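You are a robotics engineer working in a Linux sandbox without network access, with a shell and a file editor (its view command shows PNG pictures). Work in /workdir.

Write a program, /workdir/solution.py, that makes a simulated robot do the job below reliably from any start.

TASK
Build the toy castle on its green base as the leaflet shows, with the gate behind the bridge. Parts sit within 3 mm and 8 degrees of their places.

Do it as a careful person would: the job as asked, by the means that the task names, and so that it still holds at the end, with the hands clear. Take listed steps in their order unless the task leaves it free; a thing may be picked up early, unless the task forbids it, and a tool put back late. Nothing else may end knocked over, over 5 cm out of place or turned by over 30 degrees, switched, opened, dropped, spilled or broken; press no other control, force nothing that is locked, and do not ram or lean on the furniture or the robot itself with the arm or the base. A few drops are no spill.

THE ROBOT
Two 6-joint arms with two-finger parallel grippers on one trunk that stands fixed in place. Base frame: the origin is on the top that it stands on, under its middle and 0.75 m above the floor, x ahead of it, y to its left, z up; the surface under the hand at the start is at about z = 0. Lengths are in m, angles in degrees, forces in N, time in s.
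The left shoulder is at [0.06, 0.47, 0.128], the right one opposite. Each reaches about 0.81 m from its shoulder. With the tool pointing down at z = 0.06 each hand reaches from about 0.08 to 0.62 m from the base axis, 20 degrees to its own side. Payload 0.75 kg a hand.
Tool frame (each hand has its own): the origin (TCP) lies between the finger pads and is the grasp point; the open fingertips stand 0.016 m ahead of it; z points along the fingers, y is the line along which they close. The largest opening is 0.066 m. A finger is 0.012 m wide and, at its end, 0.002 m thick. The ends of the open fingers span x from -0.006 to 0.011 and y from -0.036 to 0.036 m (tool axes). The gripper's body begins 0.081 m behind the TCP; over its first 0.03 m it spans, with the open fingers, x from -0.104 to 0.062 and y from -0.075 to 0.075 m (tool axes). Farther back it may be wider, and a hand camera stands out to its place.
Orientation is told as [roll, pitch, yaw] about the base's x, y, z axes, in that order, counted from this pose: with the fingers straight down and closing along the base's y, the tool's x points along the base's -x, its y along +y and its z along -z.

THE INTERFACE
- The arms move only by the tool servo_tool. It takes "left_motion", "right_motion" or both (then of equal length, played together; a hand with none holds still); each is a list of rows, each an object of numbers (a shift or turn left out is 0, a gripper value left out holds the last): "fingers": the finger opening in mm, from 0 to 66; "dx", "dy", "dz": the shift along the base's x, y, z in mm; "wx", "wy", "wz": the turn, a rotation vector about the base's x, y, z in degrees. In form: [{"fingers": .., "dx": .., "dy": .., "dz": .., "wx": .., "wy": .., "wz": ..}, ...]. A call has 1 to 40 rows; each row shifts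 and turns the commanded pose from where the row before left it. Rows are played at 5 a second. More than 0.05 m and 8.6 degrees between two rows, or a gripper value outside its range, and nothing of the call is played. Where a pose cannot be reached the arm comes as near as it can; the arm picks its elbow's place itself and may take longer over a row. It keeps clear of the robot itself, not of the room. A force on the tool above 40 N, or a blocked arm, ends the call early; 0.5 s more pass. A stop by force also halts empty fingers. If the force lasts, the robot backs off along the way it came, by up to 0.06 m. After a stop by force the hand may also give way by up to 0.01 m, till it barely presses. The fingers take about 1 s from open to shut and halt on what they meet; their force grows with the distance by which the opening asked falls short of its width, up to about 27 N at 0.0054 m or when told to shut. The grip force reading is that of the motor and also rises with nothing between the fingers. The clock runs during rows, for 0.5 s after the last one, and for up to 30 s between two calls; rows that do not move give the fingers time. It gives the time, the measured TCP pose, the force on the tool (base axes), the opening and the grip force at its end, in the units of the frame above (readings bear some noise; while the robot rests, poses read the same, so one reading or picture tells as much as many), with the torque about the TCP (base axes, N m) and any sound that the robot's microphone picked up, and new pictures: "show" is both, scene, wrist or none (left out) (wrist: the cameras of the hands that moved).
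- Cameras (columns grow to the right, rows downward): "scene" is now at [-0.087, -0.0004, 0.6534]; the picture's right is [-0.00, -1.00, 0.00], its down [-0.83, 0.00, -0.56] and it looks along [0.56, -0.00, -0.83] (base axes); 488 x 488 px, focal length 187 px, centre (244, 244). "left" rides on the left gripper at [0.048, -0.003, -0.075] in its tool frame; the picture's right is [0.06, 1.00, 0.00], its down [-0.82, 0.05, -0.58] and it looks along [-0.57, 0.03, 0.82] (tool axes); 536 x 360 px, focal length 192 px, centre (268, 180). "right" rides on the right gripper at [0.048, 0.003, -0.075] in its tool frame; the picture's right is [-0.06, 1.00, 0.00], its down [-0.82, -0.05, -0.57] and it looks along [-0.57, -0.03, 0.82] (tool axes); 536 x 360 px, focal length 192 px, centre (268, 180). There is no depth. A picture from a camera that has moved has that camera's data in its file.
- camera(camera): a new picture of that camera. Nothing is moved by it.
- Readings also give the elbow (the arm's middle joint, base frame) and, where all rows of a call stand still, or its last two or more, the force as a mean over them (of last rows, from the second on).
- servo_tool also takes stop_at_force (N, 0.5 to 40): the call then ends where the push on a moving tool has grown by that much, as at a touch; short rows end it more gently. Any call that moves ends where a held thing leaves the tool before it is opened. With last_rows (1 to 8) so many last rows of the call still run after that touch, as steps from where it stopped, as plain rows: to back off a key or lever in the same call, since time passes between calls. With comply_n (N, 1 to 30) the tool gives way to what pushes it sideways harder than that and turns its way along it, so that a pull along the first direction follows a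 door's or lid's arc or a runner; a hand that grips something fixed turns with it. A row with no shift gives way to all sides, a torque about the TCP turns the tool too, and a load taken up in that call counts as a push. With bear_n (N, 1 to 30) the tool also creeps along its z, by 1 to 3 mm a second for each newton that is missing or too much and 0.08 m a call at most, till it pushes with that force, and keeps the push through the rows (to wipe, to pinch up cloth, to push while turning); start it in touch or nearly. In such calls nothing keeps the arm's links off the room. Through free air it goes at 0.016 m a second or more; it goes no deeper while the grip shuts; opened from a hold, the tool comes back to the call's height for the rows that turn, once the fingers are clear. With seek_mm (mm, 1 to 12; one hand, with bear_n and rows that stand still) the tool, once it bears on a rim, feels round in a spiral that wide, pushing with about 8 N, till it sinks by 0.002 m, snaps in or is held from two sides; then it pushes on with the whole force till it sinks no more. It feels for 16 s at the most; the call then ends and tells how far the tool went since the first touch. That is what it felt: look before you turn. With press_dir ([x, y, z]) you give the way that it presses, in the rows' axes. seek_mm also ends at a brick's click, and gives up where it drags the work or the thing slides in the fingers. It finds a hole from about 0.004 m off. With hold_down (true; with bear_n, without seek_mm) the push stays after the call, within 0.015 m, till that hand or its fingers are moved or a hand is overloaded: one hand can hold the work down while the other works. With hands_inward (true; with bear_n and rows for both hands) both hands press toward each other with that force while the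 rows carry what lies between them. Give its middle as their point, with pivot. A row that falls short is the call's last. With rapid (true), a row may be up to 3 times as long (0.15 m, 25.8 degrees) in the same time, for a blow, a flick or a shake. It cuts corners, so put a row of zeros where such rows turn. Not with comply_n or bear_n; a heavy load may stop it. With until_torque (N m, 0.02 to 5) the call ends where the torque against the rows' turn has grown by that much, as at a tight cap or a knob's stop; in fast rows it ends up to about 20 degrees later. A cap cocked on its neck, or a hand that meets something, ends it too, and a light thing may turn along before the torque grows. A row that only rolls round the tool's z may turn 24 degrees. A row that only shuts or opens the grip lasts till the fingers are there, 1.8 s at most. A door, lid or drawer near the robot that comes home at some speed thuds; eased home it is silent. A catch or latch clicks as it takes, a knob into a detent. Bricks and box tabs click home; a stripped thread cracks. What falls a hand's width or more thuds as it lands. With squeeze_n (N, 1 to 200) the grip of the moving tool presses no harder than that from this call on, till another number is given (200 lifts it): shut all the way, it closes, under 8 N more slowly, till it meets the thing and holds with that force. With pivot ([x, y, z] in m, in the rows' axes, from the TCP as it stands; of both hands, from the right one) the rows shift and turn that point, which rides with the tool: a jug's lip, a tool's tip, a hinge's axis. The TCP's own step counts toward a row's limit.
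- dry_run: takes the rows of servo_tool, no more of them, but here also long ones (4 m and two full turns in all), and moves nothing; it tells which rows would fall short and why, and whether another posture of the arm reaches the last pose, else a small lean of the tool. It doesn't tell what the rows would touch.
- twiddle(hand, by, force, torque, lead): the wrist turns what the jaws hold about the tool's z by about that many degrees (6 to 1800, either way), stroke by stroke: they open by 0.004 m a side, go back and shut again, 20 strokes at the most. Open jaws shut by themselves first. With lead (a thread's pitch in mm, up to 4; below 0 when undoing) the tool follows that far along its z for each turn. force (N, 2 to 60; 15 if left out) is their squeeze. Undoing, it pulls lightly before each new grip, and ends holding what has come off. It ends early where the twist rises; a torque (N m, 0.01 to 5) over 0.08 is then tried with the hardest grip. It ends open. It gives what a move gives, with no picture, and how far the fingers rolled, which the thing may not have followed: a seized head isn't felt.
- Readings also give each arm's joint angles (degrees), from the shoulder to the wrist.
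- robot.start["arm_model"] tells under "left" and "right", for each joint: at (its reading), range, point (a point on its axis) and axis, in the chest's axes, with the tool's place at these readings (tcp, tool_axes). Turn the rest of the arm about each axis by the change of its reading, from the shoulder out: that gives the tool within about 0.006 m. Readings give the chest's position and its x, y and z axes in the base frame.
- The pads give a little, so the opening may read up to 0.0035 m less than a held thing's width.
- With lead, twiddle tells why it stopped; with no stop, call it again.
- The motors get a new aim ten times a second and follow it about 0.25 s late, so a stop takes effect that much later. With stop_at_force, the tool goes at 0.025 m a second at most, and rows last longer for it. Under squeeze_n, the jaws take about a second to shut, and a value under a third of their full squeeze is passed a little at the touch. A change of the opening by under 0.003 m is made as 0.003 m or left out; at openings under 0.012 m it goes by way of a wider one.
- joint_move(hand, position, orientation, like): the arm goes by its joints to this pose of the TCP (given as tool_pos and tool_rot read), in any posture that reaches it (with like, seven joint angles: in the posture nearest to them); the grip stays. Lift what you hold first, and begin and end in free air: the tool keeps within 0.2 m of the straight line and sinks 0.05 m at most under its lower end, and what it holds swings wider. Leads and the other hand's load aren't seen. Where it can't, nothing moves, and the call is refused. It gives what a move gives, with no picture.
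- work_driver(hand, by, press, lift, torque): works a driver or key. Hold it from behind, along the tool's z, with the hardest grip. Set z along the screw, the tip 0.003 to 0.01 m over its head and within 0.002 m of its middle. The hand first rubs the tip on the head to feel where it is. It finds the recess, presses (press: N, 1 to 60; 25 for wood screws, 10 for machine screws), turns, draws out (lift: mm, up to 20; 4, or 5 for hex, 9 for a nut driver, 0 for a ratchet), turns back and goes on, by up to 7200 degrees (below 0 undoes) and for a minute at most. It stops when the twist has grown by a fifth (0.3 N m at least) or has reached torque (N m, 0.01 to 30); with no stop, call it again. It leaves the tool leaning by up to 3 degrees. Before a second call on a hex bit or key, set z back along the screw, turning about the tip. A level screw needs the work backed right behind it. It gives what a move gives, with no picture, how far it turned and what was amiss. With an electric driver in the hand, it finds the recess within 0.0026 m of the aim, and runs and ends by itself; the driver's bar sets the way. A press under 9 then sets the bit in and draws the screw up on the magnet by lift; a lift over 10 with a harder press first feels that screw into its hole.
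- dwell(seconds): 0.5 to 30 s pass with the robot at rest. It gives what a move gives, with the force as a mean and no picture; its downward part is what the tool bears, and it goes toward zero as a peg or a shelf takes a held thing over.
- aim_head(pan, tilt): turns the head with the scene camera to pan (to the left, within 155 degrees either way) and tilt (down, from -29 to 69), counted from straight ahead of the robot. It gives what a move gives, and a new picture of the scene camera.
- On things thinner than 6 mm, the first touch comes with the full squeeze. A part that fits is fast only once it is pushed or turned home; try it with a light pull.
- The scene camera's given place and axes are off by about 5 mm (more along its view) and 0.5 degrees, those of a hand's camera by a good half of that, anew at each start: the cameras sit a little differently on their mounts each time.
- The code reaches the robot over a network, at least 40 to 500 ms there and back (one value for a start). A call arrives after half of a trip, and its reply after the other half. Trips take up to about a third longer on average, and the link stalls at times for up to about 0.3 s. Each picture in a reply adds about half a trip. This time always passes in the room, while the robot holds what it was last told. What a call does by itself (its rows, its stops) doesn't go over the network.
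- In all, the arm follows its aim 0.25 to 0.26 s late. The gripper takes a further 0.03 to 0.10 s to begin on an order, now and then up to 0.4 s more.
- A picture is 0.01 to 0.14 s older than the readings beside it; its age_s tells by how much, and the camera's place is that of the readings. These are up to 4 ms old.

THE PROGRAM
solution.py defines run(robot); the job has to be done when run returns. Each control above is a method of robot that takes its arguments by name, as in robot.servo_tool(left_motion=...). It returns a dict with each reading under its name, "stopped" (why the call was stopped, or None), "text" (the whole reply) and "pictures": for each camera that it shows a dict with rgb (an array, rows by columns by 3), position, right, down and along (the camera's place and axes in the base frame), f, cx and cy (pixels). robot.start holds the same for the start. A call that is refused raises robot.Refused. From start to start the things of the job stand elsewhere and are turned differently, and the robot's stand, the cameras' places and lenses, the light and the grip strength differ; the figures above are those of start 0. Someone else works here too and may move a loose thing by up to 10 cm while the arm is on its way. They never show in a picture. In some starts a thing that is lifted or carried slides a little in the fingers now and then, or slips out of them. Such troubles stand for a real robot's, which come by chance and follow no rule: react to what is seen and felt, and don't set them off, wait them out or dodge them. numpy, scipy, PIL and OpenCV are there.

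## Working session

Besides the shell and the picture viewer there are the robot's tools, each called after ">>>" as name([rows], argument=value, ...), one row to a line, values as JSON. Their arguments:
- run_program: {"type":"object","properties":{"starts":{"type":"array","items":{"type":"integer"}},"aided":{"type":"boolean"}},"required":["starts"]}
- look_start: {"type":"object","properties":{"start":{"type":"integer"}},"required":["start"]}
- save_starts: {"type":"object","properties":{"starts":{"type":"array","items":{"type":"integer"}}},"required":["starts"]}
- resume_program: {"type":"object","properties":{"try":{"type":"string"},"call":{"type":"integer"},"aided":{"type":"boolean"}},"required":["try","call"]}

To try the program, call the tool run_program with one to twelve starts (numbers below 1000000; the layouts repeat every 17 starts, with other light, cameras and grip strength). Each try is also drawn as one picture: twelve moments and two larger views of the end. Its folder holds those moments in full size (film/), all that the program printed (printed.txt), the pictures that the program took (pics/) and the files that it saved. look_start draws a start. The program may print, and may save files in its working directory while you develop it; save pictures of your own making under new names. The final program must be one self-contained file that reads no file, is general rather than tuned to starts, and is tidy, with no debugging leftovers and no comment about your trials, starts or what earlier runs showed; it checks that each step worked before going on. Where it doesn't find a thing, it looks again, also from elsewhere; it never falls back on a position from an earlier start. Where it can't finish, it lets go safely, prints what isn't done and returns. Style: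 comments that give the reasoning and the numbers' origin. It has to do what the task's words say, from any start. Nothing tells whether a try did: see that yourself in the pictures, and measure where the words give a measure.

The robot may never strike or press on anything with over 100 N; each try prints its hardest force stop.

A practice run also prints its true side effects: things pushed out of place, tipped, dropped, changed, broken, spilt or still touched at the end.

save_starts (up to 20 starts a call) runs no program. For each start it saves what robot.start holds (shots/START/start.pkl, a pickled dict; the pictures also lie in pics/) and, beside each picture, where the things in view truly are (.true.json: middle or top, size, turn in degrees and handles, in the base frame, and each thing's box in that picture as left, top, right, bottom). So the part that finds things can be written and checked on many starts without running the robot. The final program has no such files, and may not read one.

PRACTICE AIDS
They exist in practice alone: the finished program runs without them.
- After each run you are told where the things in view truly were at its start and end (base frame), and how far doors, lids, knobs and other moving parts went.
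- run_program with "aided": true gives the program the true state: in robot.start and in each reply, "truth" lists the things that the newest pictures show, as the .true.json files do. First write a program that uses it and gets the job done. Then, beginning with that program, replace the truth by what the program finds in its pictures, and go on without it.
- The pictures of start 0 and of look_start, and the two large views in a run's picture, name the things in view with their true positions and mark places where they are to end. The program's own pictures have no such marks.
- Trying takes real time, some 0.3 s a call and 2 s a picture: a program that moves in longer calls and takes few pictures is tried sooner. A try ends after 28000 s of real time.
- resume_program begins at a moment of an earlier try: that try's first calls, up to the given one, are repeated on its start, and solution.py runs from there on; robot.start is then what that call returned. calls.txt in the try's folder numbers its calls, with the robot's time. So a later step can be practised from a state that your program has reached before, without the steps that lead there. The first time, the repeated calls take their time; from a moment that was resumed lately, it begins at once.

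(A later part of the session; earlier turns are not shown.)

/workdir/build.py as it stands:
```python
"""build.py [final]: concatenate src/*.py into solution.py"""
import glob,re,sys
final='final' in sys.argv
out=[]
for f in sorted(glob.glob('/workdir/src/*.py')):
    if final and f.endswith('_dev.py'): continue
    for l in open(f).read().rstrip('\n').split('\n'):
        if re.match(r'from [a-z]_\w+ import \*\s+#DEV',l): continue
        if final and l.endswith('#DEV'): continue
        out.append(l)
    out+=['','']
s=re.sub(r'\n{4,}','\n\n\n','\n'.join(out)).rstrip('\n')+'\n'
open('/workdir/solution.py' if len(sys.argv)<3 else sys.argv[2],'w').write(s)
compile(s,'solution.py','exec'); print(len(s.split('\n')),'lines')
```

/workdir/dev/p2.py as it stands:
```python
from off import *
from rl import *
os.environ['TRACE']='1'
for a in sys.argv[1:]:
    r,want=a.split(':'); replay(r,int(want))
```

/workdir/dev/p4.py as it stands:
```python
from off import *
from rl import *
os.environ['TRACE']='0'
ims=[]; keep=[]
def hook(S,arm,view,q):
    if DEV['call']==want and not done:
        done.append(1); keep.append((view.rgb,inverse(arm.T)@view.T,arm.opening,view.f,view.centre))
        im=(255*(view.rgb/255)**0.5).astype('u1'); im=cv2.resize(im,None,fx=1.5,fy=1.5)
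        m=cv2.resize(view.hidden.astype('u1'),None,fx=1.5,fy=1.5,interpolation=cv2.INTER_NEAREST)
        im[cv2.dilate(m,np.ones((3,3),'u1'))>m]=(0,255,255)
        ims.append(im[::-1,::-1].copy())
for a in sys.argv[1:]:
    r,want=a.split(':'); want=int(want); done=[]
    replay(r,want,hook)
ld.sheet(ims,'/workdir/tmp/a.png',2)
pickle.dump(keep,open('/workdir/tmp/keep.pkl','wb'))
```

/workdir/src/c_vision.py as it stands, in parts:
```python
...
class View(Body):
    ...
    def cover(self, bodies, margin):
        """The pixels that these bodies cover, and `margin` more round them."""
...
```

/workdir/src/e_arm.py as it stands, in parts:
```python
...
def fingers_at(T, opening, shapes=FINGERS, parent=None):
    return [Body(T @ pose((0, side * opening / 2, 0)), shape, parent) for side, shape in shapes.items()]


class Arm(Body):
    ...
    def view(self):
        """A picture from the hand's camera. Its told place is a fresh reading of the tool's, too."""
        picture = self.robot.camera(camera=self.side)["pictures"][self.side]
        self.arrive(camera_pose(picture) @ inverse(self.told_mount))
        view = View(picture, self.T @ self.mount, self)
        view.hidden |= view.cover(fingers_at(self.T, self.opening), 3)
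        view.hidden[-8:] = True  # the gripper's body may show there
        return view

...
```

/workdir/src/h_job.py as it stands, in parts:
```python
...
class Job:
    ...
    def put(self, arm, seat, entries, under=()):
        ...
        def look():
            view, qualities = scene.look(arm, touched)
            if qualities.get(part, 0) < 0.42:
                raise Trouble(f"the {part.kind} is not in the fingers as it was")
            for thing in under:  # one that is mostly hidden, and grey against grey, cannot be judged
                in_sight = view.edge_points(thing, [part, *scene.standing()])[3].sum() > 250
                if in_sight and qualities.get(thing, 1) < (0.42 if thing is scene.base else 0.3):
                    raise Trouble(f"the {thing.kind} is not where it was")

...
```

View /workdir/tmp/a.png

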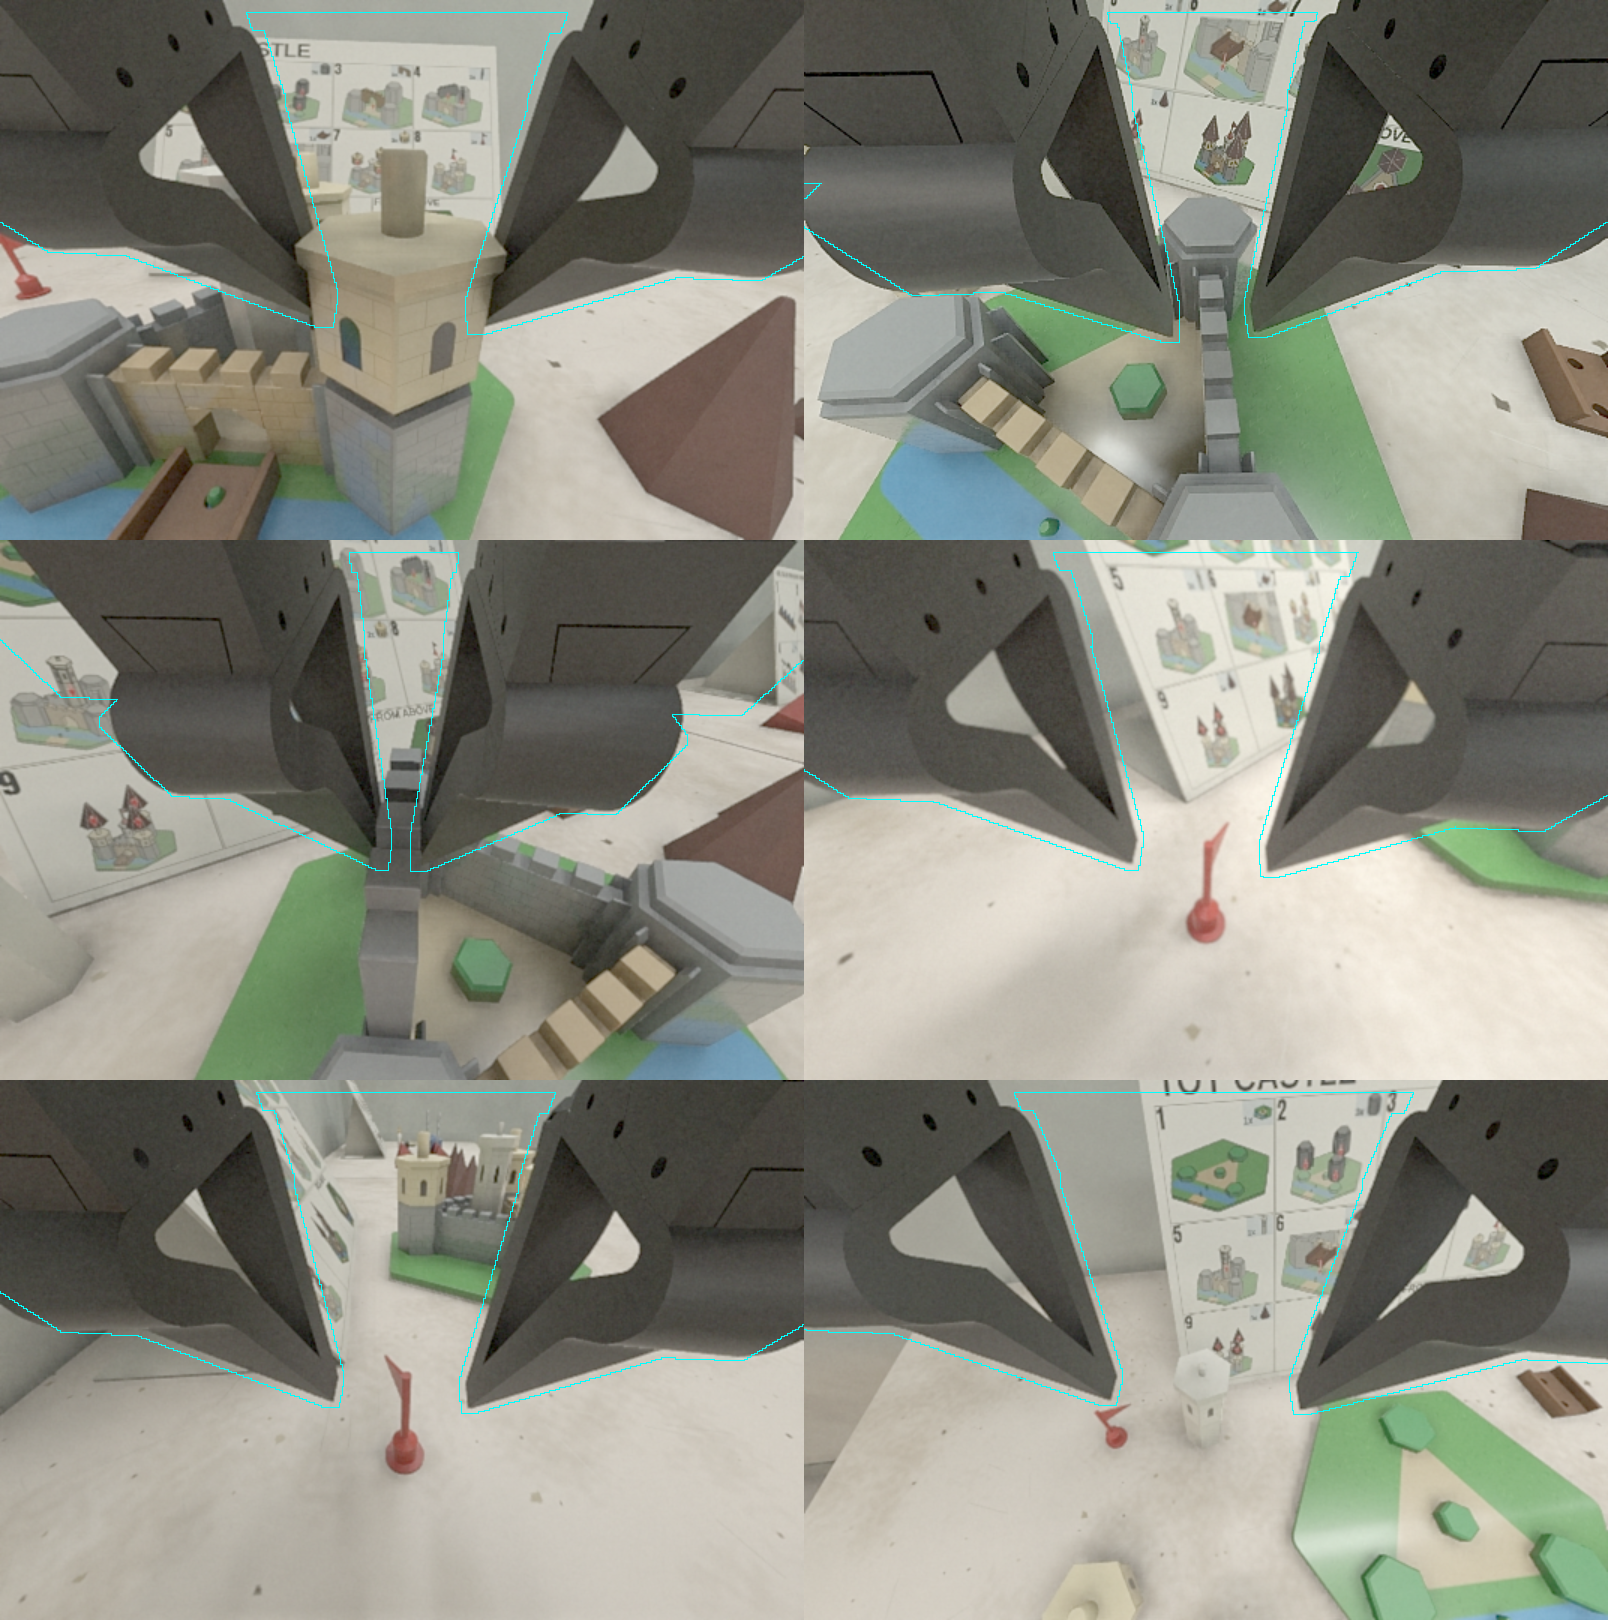

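```bash
cd /workdir && python - <<'EOF'
def sub(p,old,new):
    s=open(p).read(); assert s.count(old)==1,(p,old,s.count(old)); open(p,'w').write(s.replace(old,new))
sub('src/e_arm.py','''        view.hidden |= view.cover(fingers_at(self.T, self.opening), 3)
''','''        for bulge in (0, 3):  # a finger's round shoulder stands out that far from its shape
            view.hidden |= view.cover(fingers_at(self.T, self.opening + 2 * bulge), 3)
''')
EOF
cd dev; python p4.py 041_start133:473 040_start129:234 041_start133:282 040_start127:652 2>&1 | grep -v "^end";  python p2.py 041_start133:477 040_start129:422 040_start129:234 041_start133:282 2>&1 | grep -E "pennant|FORGET|TROUBLE|^ 282"| cut -c1-250
```

```text
 282  look left moved [ 0.29  0.34 -0.02  0.01 -0.   -0.04] base:0.96/579(-7.1 6.5 0.0 | 0.2) keep:0.74/215 towe:0.54/366 towe:0.84/1160 gate:0.87/454 roof:0.68/242 batt:0.82/234 batt*:0.88/474(-6.9 5.9 0.1 | 1.1)
 282  is at 54.8 [-0.63  1.62  0.27 -0.19  0.01 -0.18]
```

View /workdir/tmp/a.png

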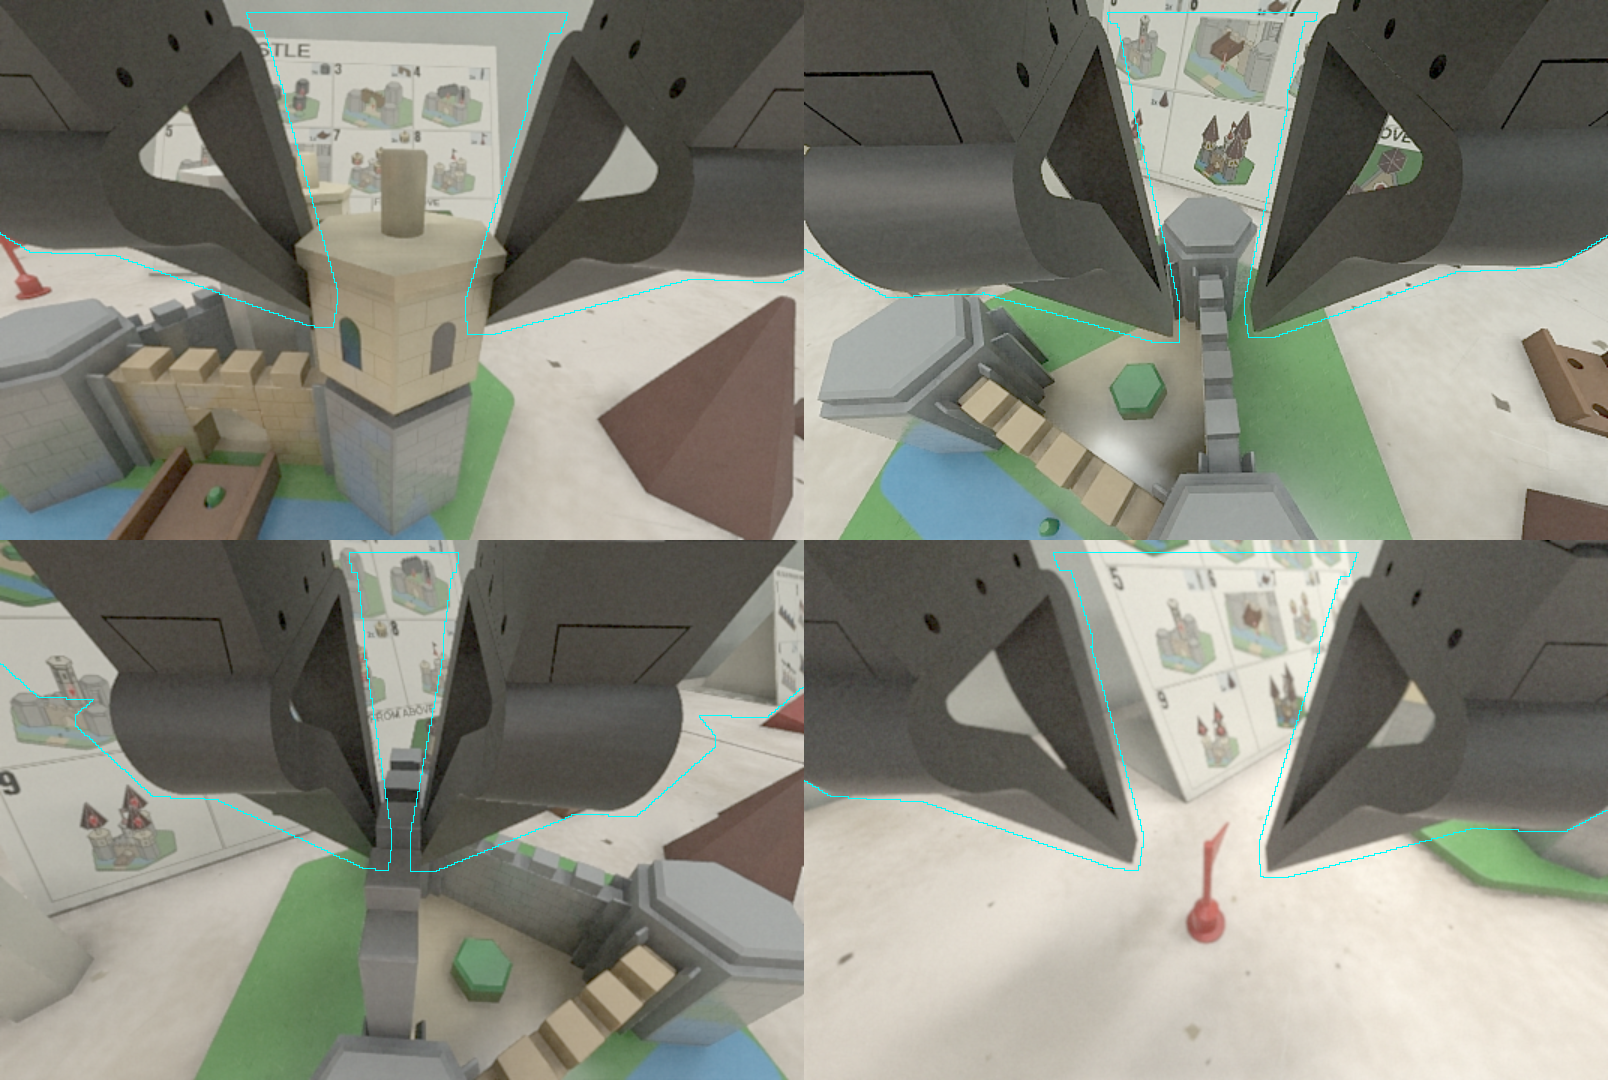

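```bash
cd /workdir && sed -i 's/(0.42 if thing is scene.base else 0.3)/(0.42 if thing is scene.base else 0.2)/' src/h_job.py && mv drop.txt drop.off && python build.py
```

```text
2445 lines
```

>>> run_program(starts=[132,135,136,137,138,139,140,141,142,143,144,145], aided=true)

```text
start 132: the program ran to its end; ended at 904 s after 568 calls; force stops 0; side effects: none; picture: runs/042_start132/film.png
truly, at the start (base frame, m): castle base middle [0.363, 0.015, 0.013], turned -89.0 degrees; grey tower middle [0.177, 0.192, 0.035], turned -85.0 degrees; cream turret middle [0.283, 0.212, 0.035], turned -95.0 degrees; brown roof middle [0.35, -0.204, 0.05], turned -77.0 degrees; grey tower middle [0.144, 0.306, 0.035], turned -5.0 degrees; cream turret middle [0.301, 0.334, 0.035], turned -92.0 degrees; brown roof middle [0.333, -0.328, 0.05], turned -74.0 degrees; grey tower middle [0.207, 0.436, 0.035], turned 143.0 degrees; cream turret middle [0.432, 0.444, 0.035], turned -100.0 degrees; brown roof middle [0.305, -0.458, 0.05], turned -64.0 degrees; beige gate middle [0.169, -0.144, 0.029], turned -117.0 degrees; grey battlement middle [0.119, -0.296, 0.029], turned -73.0 degrees; grey battlement middle [0.176, -0.345, 0.029], turned -89.0 degrees; white keep middle [0.479, 0.222, 0.07], turned -117.0 degrees; red flag middle [0.375, 0.274, 0.035], turned -98.0 degrees; brown bridge middle [0.472, -0.208, 0.009], turned -101.0 degrees
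truly, at the end (base frame, m): castle base middle [0.363, 0.015, 0.013], turned -89.0 degrees; grey tower middle [0.321, 0.083, 0.047], turned -89.0 degrees; cream turret middle [0.319, 0.087, 0.109], turned -30.0 degrees; brown roof middle [0.448, 0.017, 0.169], turned -179.0 degrees; grey tower middle [0.444, 0.017, 0.047], turned 152.0 degrees; cream turret middle [0.323, -0.06, 0.109], turned 32.0 degrees; brown roof middle [0.319, 0.087, 0.169], turned 61.0 degrees; grey tower middle [0.324, -0.056, 0.047], turned 32.0 degrees; cream turret middle [0.448, 0.016, 0.109], turned -148.0 degrees; brown roof middle [0.323, -0.06, 0.169], turned -119.0 degrees; beige gate middle [0.32, 0.014, 0.041], turned -89.0 degrees; grey battlement middle [0.385, -0.021, 0.041], turned -149.0 degrees; grey battlement middle [0.383, 0.051, 0.041], turned -29.0 degrees; white keep middle [0.363, 0.014, 0.082], turned -149.0 degrees; red flag middle [0.363, 0.006, 0.175], turned -88.0 degrees; brown bridge middle [0.283, 0.014, 0.021], turned -89.0 degrees
The castle is built.

start 135: the program ran to its end; ended at 995 s after 691 calls; force stops 0; side effects: none; picture: runs/042_start135/film.png
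truly, at the start (base frame, m): castle base middle [0.326, 0.009, 0.013], turned -93.0 degrees; grey tower middle [0.22, 0.213, 0.035], turned -94.0 degrees; cream turret middle [0.336, 0.219, 0.035], turned -83.0 degrees; brown roof middle [0.328, -0.205, 0.05], turned -72.0 degrees; grey tower middle [0.169, 0.315, 0.035], turned 29.0 degrees; cream turret middle [0.329, 0.333, 0.035], turned -111.0 degrees; brown roof middle [0.3, -0.325, 0.05], turned -68.0 degrees; grey tower middle [0.246, 0.431, 0.035], turned 147.0 degrees; cream turret middle [0.475, 0.358, 0.035], turned -100.0 degrees; brown roof middle [0.393, -0.45, 0.05], turned -80.0 degrees; beige gate middle [0.166, -0.096, 0.029], turned -100.0 degrees; grey battlement middle [0.158, -0.272, 0.029], turned -56.0 degrees; grey battlement middle [0.203, -0.461, 0.029], turned -58.0 degrees; white keep middle [0.508, 0.148, 0.07], turned -97.0 degrees; red flag middle [0.43, 0.202, 0.035], turned -104.0 degrees; brown bridge middle [0.464, -0.197, 0.009], turned -105.0 degrees
truly, at the end (base frame, m): castle base middle [0.326, 0.008, 0.013], turned -92.0 degrees; grey tower middle [0.288, 0.079, 0.047], turned -92.0 degrees; cream turret middle [0.28, -0.064, 0.109], turned -152.0 degrees; brown roof middle [0.28, -0.064, 0.169], turned -62.0 degrees; grey tower middle [0.408, 0.004, 0.047], turned 148.0 degrees; cream turret middle [0.287, 0.083, 0.109], turned -92.0 degrees; brown roof middle [0.412, 0.003, 0.169], turned -123.0 degrees; grey tower middle [0.283, -0.061, 0.047], turned 27.0 degrees; cream turret middle [0.412, 0.003, 0.109], turned -93.0 degrees; brown roof middle [0.287, 0.084, 0.169], turned -122.0 degrees; beige gate middle [0.284, 0.01, 0.041], turned -92.0 degrees; grey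 battlement middle [0.345, -0.031, 0.041], turned 28.0 degrees; grey battlement middle [0.349, 0.044, 0.041], turned -33.0 degrees; white keep middle [0.327, 0.007, 0.082], turned -92.0 degrees; red flag middle [0.327, -0.002, 0.175], turned -92.0 degrees; brown bridge middle [0.246, 0.011, 0.021], turned -92.0 degrees
Trouble: stopped in row 4 (right hand): the held thing left the tool; the commanded pose is now the measured one.
Trouble: stopped in row 16 (right hand): the held thing left the tool; the commanded pose is now the measured one.
The castle is built.

start 136: the program ran to its end; ended at 1036 s after 642 calls; force stops 0; side effects: none; picture: runs/042_start136/film.png
truly, at the start (base frame, m): castle base middle [0.319, 0.009, 0.013], turned -92.0 degrees; grey tower middle [0.25, 0.221, 0.035], turned -115.0 degrees; cream turret middle [0.342, 0.21, 0.035], turned -86.0 degrees; brown roof middle [0.326, -0.21, 0.05], turned -46.0 degrees; grey tower middle [0.247, 0.318, 0.035], turned 30.0 degrees; cream turret middle [0.351, 0.294, 0.035], turned -93.0 degrees; brown roof middle [0.45, -0.362, 0.05], turned -22.0 degrees; grey tower middle [0.124, 0.287, 0.035], turned 155.0 degrees; cream turret middle [0.325, 0.454, 0.035], turned -96.0 degrees; brown roof middle [0.302, -0.424, 0.05], turned -70.0 degrees; beige gate middle [0.149, -0.168, 0.029], turned -116.0 degrees; grey battlement middle [0.208, -0.232, 0.029], turned -96.0 degrees; grey battlement middle [0.207, -0.37, 0.029], turned -99.0 degrees; white keep middle [0.423, 0.204, 0.07], turned -107.0 degrees; brown bridge middle [0.439, -0.199, 0.009], turned -98.0 degrees
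truly, at the end (base frame, m): castle base middle [0.319, 0.009, 0.013], turned -92.0 degrees; grey tower middle [0.282, 0.081, 0.047], turned -92.0 degrees; cream turret middle [0.274, -0.063, 0.109], turned -152.0 degrees; brown roof middle [0.279, 0.084, 0.169], turned -122.0 degrees; grey tower middle [0.4, 0.006, 0.047], turned 148.0 degrees; cream turret middle [0.404, 0.005, 0.109], turned -92.0 degrees; brown roof middle [0.404, 0.005, 0.169], turned -63.0 degrees; grey tower middle [0.276, -0.059, 0.047], turned 28.0 degrees; cream turret middle [0.28, 0.084, 0.109], turned 88.0 degrees; brown roof middle [0.273, -0.063, 0.169], turned -122.0 degrees; beige gate middle [0.277, 0.011, 0.041], turned -92.0 degrees; grey battlement middle [0.339, -0.028, 0.041], turned -153.0 degrees; grey battlement middle [0.342, 0.045, 0.041], turned -33.0 degrees; white keep middle [0.32, 0.009, 0.082], turned -152.0 degrees; red flag middle [0.319, 0.0, 0.175], turned -92.0 degrees; brown bridge middle [0.24, 0.013, 0.021], turned -92.0 degrees
Trouble: the tower is not where the fingers are to shut.
The castle is built.

start 137: the program ran to its end; ended at 820 s after 573 calls; force stops 0; side effects: none; picture: runs/042_start137/film.png
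truly, at the start (base frame, m): castle base middle [0.333, 0.0, 0.013], turned -90.0 degrees; grey tower middle [0.194, 0.204, 0.035], turned -106.0 degrees; cream turret middle [0.348, 0.205, 0.035], turned -110.0 degrees; brown roof middle [0.31, -0.217, 0.05], turned -66.0 degrees; grey tower middle [0.215, 0.3, 0.035], turned 36.0 degrees; cream turret middle [0.346, 0.325, 0.035], turned -92.0 degrees; brown roof middle [0.323, -0.332, 0.05], turned -60.0 degrees; grey tower middle [0.26, 0.408, 0.035], turned 176.0 degrees; cream turret middle [0.467, 0.43, 0.035], turned -111.0 degrees; brown roof middle [0.448, -0.309, 0.05], turned -72.0 degrees; beige gate middle [0.218, -0.185, 0.029], turned -76.0 degrees; grey battlement middle [0.157, -0.271, 0.029], turned -72.0 degrees; grey battlement middle [0.204, -0.428, 0.029], turned -74.0 degrees; white keep middle [0.433, 0.207, 0.07], turned -87.0 degrees; red flag middle [0.451, 0.271, 0.035], turned -70.0 degrees; brown bridge middle [0.409, -0.213, 0.009], turned -110.0 degrees
truly, at the end (base frame, m): castle base middle [0.334, -0.002, 0.013], turned -90.0 degrees; grey tower middle [0.293, 0.068, 0.047], turned -90.0 degrees; cream turret middle [0.419, -0.002, 0.109], turned -90.0 degrees; brown roof middle [0.291, -0.075, 0.169], turned -118.0 degrees; grey tower middle [0.415, -0.001, 0.047], turned 150.0 degrees; cream turret middle [0.291, 0.072, 0.109], turned -30.0 degrees; brown roof middle [0.419, -0.002, 0.169], turned -120.0 degrees; grey tower middle [0.294, -0.072, 0.047], turned 31.0 degrees; cream turret middle [0.291, -0.076, 0.109], turned 151.0 degrees; brown roof middle [0.29, 0.071, 0.169], turned -119.0 degrees; beige gate middle [0.291, -0.001, 0.041], turned -90.0 degrees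; grey battlement middle [0.356, -0.037, 0.041], turned -150.0 degrees; grey battlement middle [0.354, 0.035, 0.041], turned -30.0 degrees; white keep middle [0.334, -0.002, 0.082], turned -90.0 degrees; red flag middle [0.333, -0.011, 0.175], turned -90.0 degrees; brown bridge middle [0.253, -0.001, 0.021], turned 90.0 degrees
Trouble: stopped in row 1 (right hand): the held thing left the tool; the commanded pose is now the measured one.
The castle is built.

start 138: the program ran to its end; ended at 965 s after 603 calls; force stops 0; side effects: none; picture: runs/042_start138/film.png
truly, at the start (base frame, m): castle base middle [0.369, 0.009, 0.013], turned -89.0 degrees; grey tower middle [0.154, 0.165, 0.035], turned -77.0 degrees; cream turret middle [0.311, 0.21, 0.035], turned -64.0 degrees; brown roof middle [0.319, -0.222, 0.05], turned -69.0 degrees; grey tower middle [0.166, 0.317, 0.035], turned 11.0 degrees; cream turret middle [0.294, 0.299, 0.035], turned -94.0 degrees; brown roof middle [0.323, -0.332, 0.05], turned -60.0 degrees; grey tower middle [0.249, 0.43, 0.035], turned 162.0 degrees; cream turret middle [0.369, 0.416, 0.035], turned -83.0 degrees; brown roof middle [0.419, -0.48, 0.05], turned -86.0 degrees; beige gate middle [0.116, -0.039, 0.029], turned -68.0 degrees; grey battlement middle [0.215, -0.291, 0.029], turned -58.0 degrees; grey battlement middle [0.135, -0.301, 0.029], turned -99.0 degrees; white keep middle [0.459, 0.209, 0.07], turned -87.0 degrees; red flag middle [0.439, 0.282, 0.035], turned -123.0 degrees; brown bridge middle [0.422, -0.208, 0.009], turned -113.0 degrees
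truly, at the end (base frame, m): castle base middle [0.369, 0.009, 0.013], turned -89.0 degrees; grey tower middle [0.326, 0.077, 0.047], turned -89.0 degrees; cream turret middle [0.454, 0.01, 0.109], turned 153.0 degrees; brown roof middle [0.328, -0.067, 0.169], turned -119.0 degrees; grey tower middle [0.45, 0.01, 0.047], turned 153.0 degrees; cream turret middle [0.328, -0.067, 0.109], turned -149.0 degrees; brown roof middle [0.455, 0.01, 0.169], turned 61.0 degrees; grey tower middle [0.331, -0.063, 0.047], turned 31.0 degrees; cream turret middle [0.324, 0.081, 0.109], turned -89.0 degrees; brown roof middle [0.324, 0.081, 0.169], turned -118.0 degrees; beige gate middle [0.327, 0.008, 0.041], turned -88.0 degrees; grey battlement middle [0.392, -0.029, 0.041], turned 32.0 degrees; grey battlement middle [0.388, 0.045, 0.041], turned -30.0 degrees; white keep middle [0.369, 0.008, 0.082], turned -149.0 degrees; red flag middle [0.369, -0.001, 0.175], turned -88.0 degrees; brown bridge middle [0.288, 0.007, 0.021], turned -89.0 degrees
Trouble: stopped in row 6 (right hand): the held thing left the tool; the commanded pose is now the measured one.
The castle is built.

start 139: the program ran to its end; ended at 820 s after 552 calls; force stops 0; side effects: none; picture: runs/042_start139/film.png
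truly, at the start (base frame, m): castle base middle [0.321, 0.009, 0.013], turned -93.0 degrees; grey tower middle [0.12, 0.095, 0.035], turned -56.0 degrees; cream turret middle [0.244, 0.23, 0.035], turned -64.0 degrees; brown roof middle [0.316, -0.211, 0.05], turned -60.0 degrees; grey tower middle [0.138, 0.308, 0.035], turned 34.0 degrees; cream turret middle [0.337, 0.263, 0.035], turned -89.0 degrees; brown roof middle [0.307, -0.332, 0.05], turned -64.0 degrees; grey tower middle [0.25, 0.373, 0.035], turned 127.0 degrees; cream turret middle [0.378, 0.391, 0.035], turned -103.0 degrees; brown roof middle [0.427, -0.467, 0.05], turned -76.0 degrees; beige gate middle [0.144, -0.103, 0.029], turned -66.0 degrees; grey battlement middle [0.146, -0.233, 0.029], turned -96.0 degrees; grey battlement middle [0.2, -0.432, 0.029], turned -67.0 degrees; white keep middle [0.427, 0.209, 0.07], turned -85.0 degrees; red flag middle [0.496, 0.203, 0.035], turned -77.0 degrees; brown bridge middle [0.429, -0.197, 0.009], turned -92.0 degrees
truly, at the end (base frame, m): castle base middle [0.321, 0.008, 0.013], turned -93.0 degrees; grey tower middle [0.403, 0.004, 0.047], turned 147.0 degrees; cream turret middle [0.406, 0.004, 0.109], turned 147.0 degrees; brown roof middle [0.283, 0.083, 0.169], turned -123.0 degrees; grey tower middle [0.285, 0.08, 0.047], turned -93.0 degrees; cream turret middle [0.275, -0.063, 0.109], turned -153.0 degrees; brown roof middle [0.275, -0.064, 0.169], turned -124.0 degrees; grey tower middle [0.277, -0.06, 0.047], turned 27.0 degrees; cream turret middle [0.283, 0.084, 0.109], turned 87.0 degrees; brown roof middle [0.407, 0.004, 0.169], turned -124.0 degrees; beige gate middle [0.279, 0.01, 0.041], turned -93.0 degrees; grey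 battlement middle [0.34, -0.03, 0.041], turned -153.0 degrees; grey battlement middle [0.345, 0.044, 0.041], turned -33.0 degrees; white keep middle [0.322, 0.008, 0.082], turned -153.0 degrees; red flag middle [0.322, -0.001, 0.175], turned -92.0 degrees; brown bridge middle [0.241, 0.014, 0.021], turned -93.0 degrees
The castle is built.

start 140: the program ran to its end; ended at 1070 s after 726 calls; force stops 0; side effects: none; picture: runs/042_start140/film.png
truly, at the start (base frame, m): castle base middle [0.31, 0.01, 0.013], turned -92.0 degrees; grey tower middle [0.23, 0.221, 0.035], turned -73.0 degrees; cream turret middle [0.354, 0.227, 0.035], turned -88.0 degrees; brown roof middle [0.343, -0.21, 0.05], turned -58.0 degrees; grey tower middle [0.144, 0.295, 0.035], turned 0.0 degrees; cream turret middle [0.36, 0.328, 0.035], turned -97.0 degrees; brown roof middle [0.317, -0.33, 0.05], turned -69.0 degrees; grey tower middle [0.231, 0.386, 0.035], turned 117.0 degrees; cream turret middle [0.327, 0.427, 0.035], turned -109.0 degrees; brown roof middle [0.459, -0.423, 0.05], turned -89.0 degrees; beige gate middle [0.152, -0.104, 0.029], turned -93.0 degrees; grey battlement middle [0.21, -0.244, 0.029], turned -84.0 degrees; grey battlement middle [0.114, -0.302, 0.029], turned -70.0 degrees; white keep middle [0.479, 0.21, 0.07], turned -102.0 degrees; red flag middle [0.433, 0.316, 0.035], turned -98.0 degrees; brown bridge middle [0.475, -0.191, 0.009], turned -91.0 degrees
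truly, at the end (base frame, m): castle base middle [0.31, 0.011, 0.013], turned -92.0 degrees; grey tower middle [0.272, 0.083, 0.047], turned -93.0 degrees; cream turret middle [0.266, -0.061, 0.109], turned 28.0 degrees; brown roof middle [0.394, 0.008, 0.169], turned -122.0 degrees; grey tower middle [0.391, 0.008, 0.047], turned 148.0 degrees; cream turret middle [0.394, 0.008, 0.109], turned 88.0 degrees; brown roof middle [0.27, 0.087, 0.169], turned 58.0 degrees; grey tower middle [0.268, -0.058, 0.047], turned 28.0 degrees; cream turret middle [0.27, 0.087, 0.109], turned 27.0 degrees; brown roof middle [0.266, -0.061, 0.169], turned -123.0 degrees; beige gate middle [0.267, 0.012, 0.041], turned -91.0 degrees; grey battlement middle [0.33, -0.027, 0.041], turned -152.0 degrees; grey battlement middle [0.332, 0.046, 0.041], turned -32.0 degrees; white keep middle [0.31, 0.011, 0.082], turned -152.0 degrees; red flag middle [0.31, 0.002, 0.175], turned -91.0 degrees; brown bridge middle [0.23, 0.014, 0.021], turned -92.0 degrees
Trouble: the tower is not in the fingers as it was.
Trouble: the turret is not where the fingers are to shut.
The castle is built.

start 141: the program ran to its end; ended at 1003 s after 617 calls; force stops 0; side effects: none; picture: runs/042_start141/film.png
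truly, at the start (base frame, m): castle base middle [0.342, 0.013, 0.013], turned -90.0 degrees; grey tower middle [0.152, 0.168, 0.035], turned -79.0 degrees; cream turret middle [0.283, 0.21, 0.035], turned -68.0 degrees; brown roof middle [0.323, -0.201, 0.05], turned -81.0 degrees; grey tower middle [0.177, 0.295, 0.035], turned 22.0 degrees; cream turret middle [0.334, 0.294, 0.035], turned -92.0 degrees; brown roof middle [0.436, -0.295, 0.05], turned -80.0 degrees; grey tower middle [0.257, 0.403, 0.035], turned 168.0 degrees; cream turret middle [0.393, 0.408, 0.035], turned -74.0 degrees; brown roof middle [0.395, -0.459, 0.05], turned -80.0 degrees; beige gate middle [0.11, -0.121, 0.029], turned -61.0 degrees; grey battlement middle [0.205, -0.306, 0.029], turned -90.0 degrees; grey battlement middle [0.261, -0.409, 0.029], turned -73.0 degrees; white keep middle [0.443, 0.207, 0.07], turned -81.0 degrees; red flag middle [0.414, 0.301, 0.035], turned -90.0 degrees; brown bridge middle [0.42, -0.182, 0.009], turned -90.0 degrees
truly, at the end (base frame, m): castle base middle [0.342, 0.013, 0.013], turned -90.0 degrees; grey tower middle [0.302, 0.083, 0.047], turned -91.0 degrees; cream turret middle [0.299, -0.061, 0.109], turned -90.0 degrees; brown roof middle [0.428, 0.012, 0.169], turned 179.0 degrees; grey tower middle [0.301, -0.057, 0.047], turned 30.0 degrees; cream turret middle [0.3, 0.087, 0.109], turned 149.0 degrees; brown roof middle [0.299, -0.061, 0.169], turned -121.0 degrees; grey tower middle [0.423, 0.013, 0.047], turned 150.0 degrees; cream turret middle [0.428, 0.012, 0.109], turned -90.0 degrees; brown roof middle [0.3, 0.087, 0.169], turned -121.0 degrees; beige gate middle [0.299, 0.013, 0.041], turned -91.0 degrees; grey battlement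 middle [0.363, 0.049, 0.041], turned -30.0 degrees; grey battlement middle [0.363, -0.024, 0.041], turned 30.0 degrees; white keep middle [0.342, 0.012, 0.082], turned -150.0 degrees; red flag middle [0.342, 0.003, 0.175], turned -90.0 degrees; brown bridge middle [0.262, 0.013, 0.021], turned 90.0 degrees
Trouble: the tower is not where the fingers are to shut.
The castle is built.

start 142: the program ran to its end; ended at 927 s after 616 calls; force stops 0; side effects: none; picture: runs/042_start142/film.png
truly, at the start (base frame, m): castle base middle [0.355, 0.015, 0.013], turned -91.0 degrees; grey tower middle [0.174, 0.18, 0.035], turned -97.0 degrees; cream turret middle [0.349, 0.231, 0.035], turned -94.0 degrees; brown roof middle [0.335, -0.209, 0.05], turned -61.0 degrees; grey tower middle [0.245, 0.281, 0.035], turned 40.0 degrees; cream turret middle [0.356, 0.337, 0.035], turned -104.0 degrees; brown roof middle [0.354, -0.333, 0.05], turned -69.0 degrees; grey tower middle [0.25, 0.4, 0.035], turned 171.0 degrees; cream turret middle [0.355, 0.44, 0.035], turned -93.0 degrees; brown roof middle [0.307, -0.47, 0.05], turned -74.0 degrees; beige gate middle [0.161, -0.185, 0.029], turned -71.0 degrees; grey battlement middle [0.099, -0.241, 0.029], turned -102.0 degrees; grey battlement middle [0.165, -0.337, 0.029], turned -102.0 degrees; white keep middle [0.444, 0.218, 0.07], turned -104.0 degrees; red flag middle [0.451, 0.316, 0.035], turned -86.0 degrees; brown bridge middle [0.452, -0.195, 0.009], turned -85.0 degrees
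truly, at the end (base frame, m): castle base middle [0.355, 0.015, 0.013], turned -91.0 degrees; grey tower middle [0.315, 0.086, 0.047], turned -91.0 degrees; cream turret middle [0.311, -0.058, 0.109], turned -152.0 degrees; brown roof middle [0.311, -0.058, 0.169], turned -121.0 degrees; grey tower middle [0.314, -0.054, 0.047], turned 28.0 degrees; cream turret middle [0.314, 0.089, 0.109], turned -31.0 degrees; brown roof middle [0.439, 0.014, 0.169], turned -120.0 degrees; grey tower middle [0.437, 0.014, 0.047], turned 149.0 degrees; cream turret middle [0.44, 0.014, 0.109], turned -91.0 degrees; brown roof middle [0.314, 0.089, 0.169], turned -121.0 degrees; beige gate middle [0.313, 0.017, 0.041], turned -90.0 degrees; grey battlement middle [0.376, -0.022, 0.041], turned -150.0 degrees; grey battlement middle [0.376, 0.052, 0.041], turned -31.0 degrees; white keep middle [0.355, 0.015, 0.082], turned -91.0 degrees; red flag middle [0.356, 0.006, 0.175], turned -90.0 degrees; brown bridge middle [0.275, 0.017, 0.021], turned -91.0 degrees
Trouble: the tower is not where the fingers are to shut.
The castle is built.

start 143: the program ran to its end; ended at 1131 s after 636 calls; force stops 0; side effects: none; picture: runs/042_start143/film.png
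truly, at the start (base frame, m): castle base middle [0.349, 0.008, 0.013], turned -92.0 degrees; grey tower middle [0.143, 0.118, 0.035], turned -72.0 degrees; cream turret middle [0.262, 0.219, 0.035], turned -114.0 degrees; brown roof middle [0.33, -0.218, 0.05], turned -83.0 degrees; grey tower middle [0.142, 0.229, 0.035], turned 55.0 degrees; cream turret middle [0.331, 0.319, 0.035], turned -82.0 degrees; brown roof middle [0.388, -0.331, 0.05], turned -87.0 degrees; grey tower middle [0.239, 0.312, 0.035], turned 164.0 degrees; cream turret middle [0.364, 0.399, 0.035], turned -82.0 degrees; brown roof middle [0.332, -0.447, 0.05], turned -94.0 degrees; beige gate middle [0.145, -0.131, 0.029], turned -120.0 degrees; grey battlement middle [0.256, -0.234, 0.029], turned -100.0 degrees; grey battlement middle [0.222, -0.39, 0.029], turned -121.0 degrees; white keep middle [0.431, 0.199, 0.07], turned -108.0 degrees; red flag middle [0.52, 0.2, 0.035], turned -115.0 degrees; brown bridge middle [0.429, -0.197, 0.009], turned -94.0 degrees
truly, at the end (base frame, m): castle base middle [0.348, 0.009, 0.013], turned -92.0 degrees; grey tower middle [0.309, 0.08, 0.047], turned -92.0 degrees; cream turret middle [0.307, 0.084, 0.109], turned -31.0 degrees; brown roof middle [0.303, -0.064, 0.169], turned -2.0 degrees; grey tower middle [0.429, 0.007, 0.047], turned 149.0 degrees; cream turret middle [0.303, -0.064, 0.109], turned 28.0 degrees; brown roof middle [0.307, 0.083, 0.169], turned 59.0 degrees; grey tower middle [0.305, -0.06, 0.047], turned 28.0 degrees; cream turret middle [0.433, 0.006, 0.109], turned -91.0 degrees; brown roof middle [0.433, 0.007, 0.169], turned 59.0 degrees; beige gate middle [0.306, 0.01, 0.041], turned -92.0 degrees; grey battlement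 middle [0.368, -0.028, 0.041], turned -152.0 degrees; grey battlement middle [0.37, 0.045, 0.041], turned -32.0 degrees; white keep middle [0.348, 0.009, 0.082], turned -92.0 degrees; red flag middle [0.348, 0.001, 0.175], turned -91.0 degrees; brown bridge middle [0.267, 0.011, 0.021], turned 88.0 degrees
Trouble: the tower is not where the fingers are to shut.
The castle is built.

start 144: the program ran to its end; ended at 852 s after 591 calls; force stops 0; side effects: none; picture: runs/042_start144/film.png
truly, at the start (base frame, m): castle base middle [0.311, 0.013, 0.013], turned -88.0 degrees; grey tower middle [0.22, 0.221, 0.035], turned -74.0 degrees; cream turret middle [0.319, 0.22, 0.035], turned -76.0 degrees; brown roof middle [0.344, -0.209, 0.05], turned -64.0 degrees; grey tower middle [0.203, 0.315, 0.035], turned 21.0 degrees; cream turret middle [0.324, 0.32, 0.035], turned -109.0 degrees; brown roof middle [0.334, -0.326, 0.05], turned -82.0 degrees; grey tower middle [0.216, 0.447, 0.035], turned 140.0 degrees; cream turret middle [0.437, 0.419, 0.035], turned -105.0 degrees; brown roof middle [0.359, -0.473, 0.05], turned -56.0 degrees; beige gate middle [0.145, -0.135, 0.029], turned -115.0 degrees; grey battlement middle [0.151, -0.275, 0.029], turned -90.0 degrees; grey battlement middle [0.202, -0.442, 0.029], turned -105.0 degrees; white keep middle [0.425, 0.217, 0.07], turned -81.0 degrees; red flag middle [0.43, 0.286, 0.035], turned -79.0 degrees; brown bridge middle [0.438, -0.175, 0.009], turned -90.0 degrees
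truly, at the end (base frame, m): castle base middle [0.311, 0.013, 0.013], turned -88.0 degrees; grey tower middle [0.268, 0.082, 0.047], turned -88.0 degrees; cream turret middle [0.395, 0.015, 0.109], turned 91.0 degrees; brown roof middle [0.265, 0.085, 0.169], turned -119.0 degrees; grey tower middle [0.273, -0.058, 0.047], turned 33.0 degrees; cream turret middle [0.266, 0.085, 0.109], turned -88.0 degrees; brown roof middle [0.396, 0.015, 0.169], turned -119.0 degrees; grey tower middle [0.392, 0.016, 0.047], turned 151.0 degrees; cream turret middle [0.271, -0.061, 0.109], turned 153.0 degrees; brown roof middle [0.272, -0.062, 0.169], turned -59.0 degrees; beige gate middle [0.269, 0.011, 0.041], turned -89.0 degrees; grey battlement middle [0.333, -0.023, 0.041], turned -149.0 degrees; grey battlement middle [0.331, 0.051, 0.041], turned -28.0 degrees; white keep middle [0.311, 0.013, 0.082], turned -88.0 degrees; red flag middle [0.312, 0.004, 0.175], turned -88.0 degrees; brown bridge middle [0.231, 0.012, 0.021], turned 92.0 degrees
The castle is built.

start 145: the program ran to its end; ended at 986 s after 663 calls; force stops 0; side effects: none; picture: runs/042_start145/film.png
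truly, at the start (base frame, m): castle base middle [0.319, 0.014, 0.013], turned -92.0 degrees; grey tower middle [0.255, 0.225, 0.035], turned -98.0 degrees; cream turret middle [0.339, 0.217, 0.035], turned -91.0 degrees; brown roof middle [0.331, -0.221, 0.05], turned -72.0 degrees; grey tower middle [0.125, 0.278, 0.035], turned 3.0 degrees; cream turret middle [0.351, 0.305, 0.035], turned -77.0 degrees; brown roof middle [0.323, -0.332, 0.05], turned -60.0 degrees; grey tower middle [0.234, 0.387, 0.035], turned 151.0 degrees; cream turret middle [0.472, 0.398, 0.035], turned -95.0 degrees; brown roof middle [0.298, -0.451, 0.05], turned -66.0 degrees; beige gate middle [0.185, -0.178, 0.029], turned -93.0 degrees; grey battlement middle [0.153, -0.287, 0.029], turned -58.0 degrees; grey battlement middle [0.195, -0.433, 0.029], turned -77.0 degrees; white keep middle [0.432, 0.217, 0.07], turned -88.0 degrees; red flag middle [0.519, 0.265, 0.035], turned -96.0 degrees; brown bridge middle [0.431, -0.184, 0.009], turned -96.0 degrees
truly, at the end (base frame, m): castle base middle [0.319, 0.013, 0.013], turned -92.0 degrees; grey tower middle [0.28, 0.084, 0.047], turned -92.0 degrees; cream turret middle [0.273, -0.06, 0.109], turned -152.0 degrees; brown roof middle [0.404, 0.01, 0.169], turned -122.0 degrees; grey tower middle [0.4, 0.01, 0.047], turned 147.0 degrees; cream turret middle [0.403, 0.01, 0.109], turned -92.0 degrees; brown roof middle [0.278, 0.087, 0.169], turned -122.0 degrees; grey tower middle [0.276, -0.057, 0.047], turned 28.0 degrees; cream turret middle [0.278, 0.087, 0.109], turned 148.0 degrees; brown roof middle [0.273, -0.06, 0.169], turned -62.0 degrees; beige gate middle [0.276, 0.014, 0.041], turned -92.0 degrees; grey battlement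 middle [0.339, -0.025, 0.041], turned 28.0 degrees; grey battlement middle [0.341, 0.049, 0.041], turned -32.0 degrees; white keep middle [0.319, 0.012, 0.082], turned -152.0 degrees; red flag middle [0.319, 0.003, 0.175], turned -91.0 degrees; brown bridge middle [0.239, 0.015, 0.021], turned -92.0 degrees
Trouble: stopped in row 6 (right hand): the held thing left the tool; the commanded pose is now the measured one.
Trouble: the roof is not where the fingers are to shut.
The castle is built.
```

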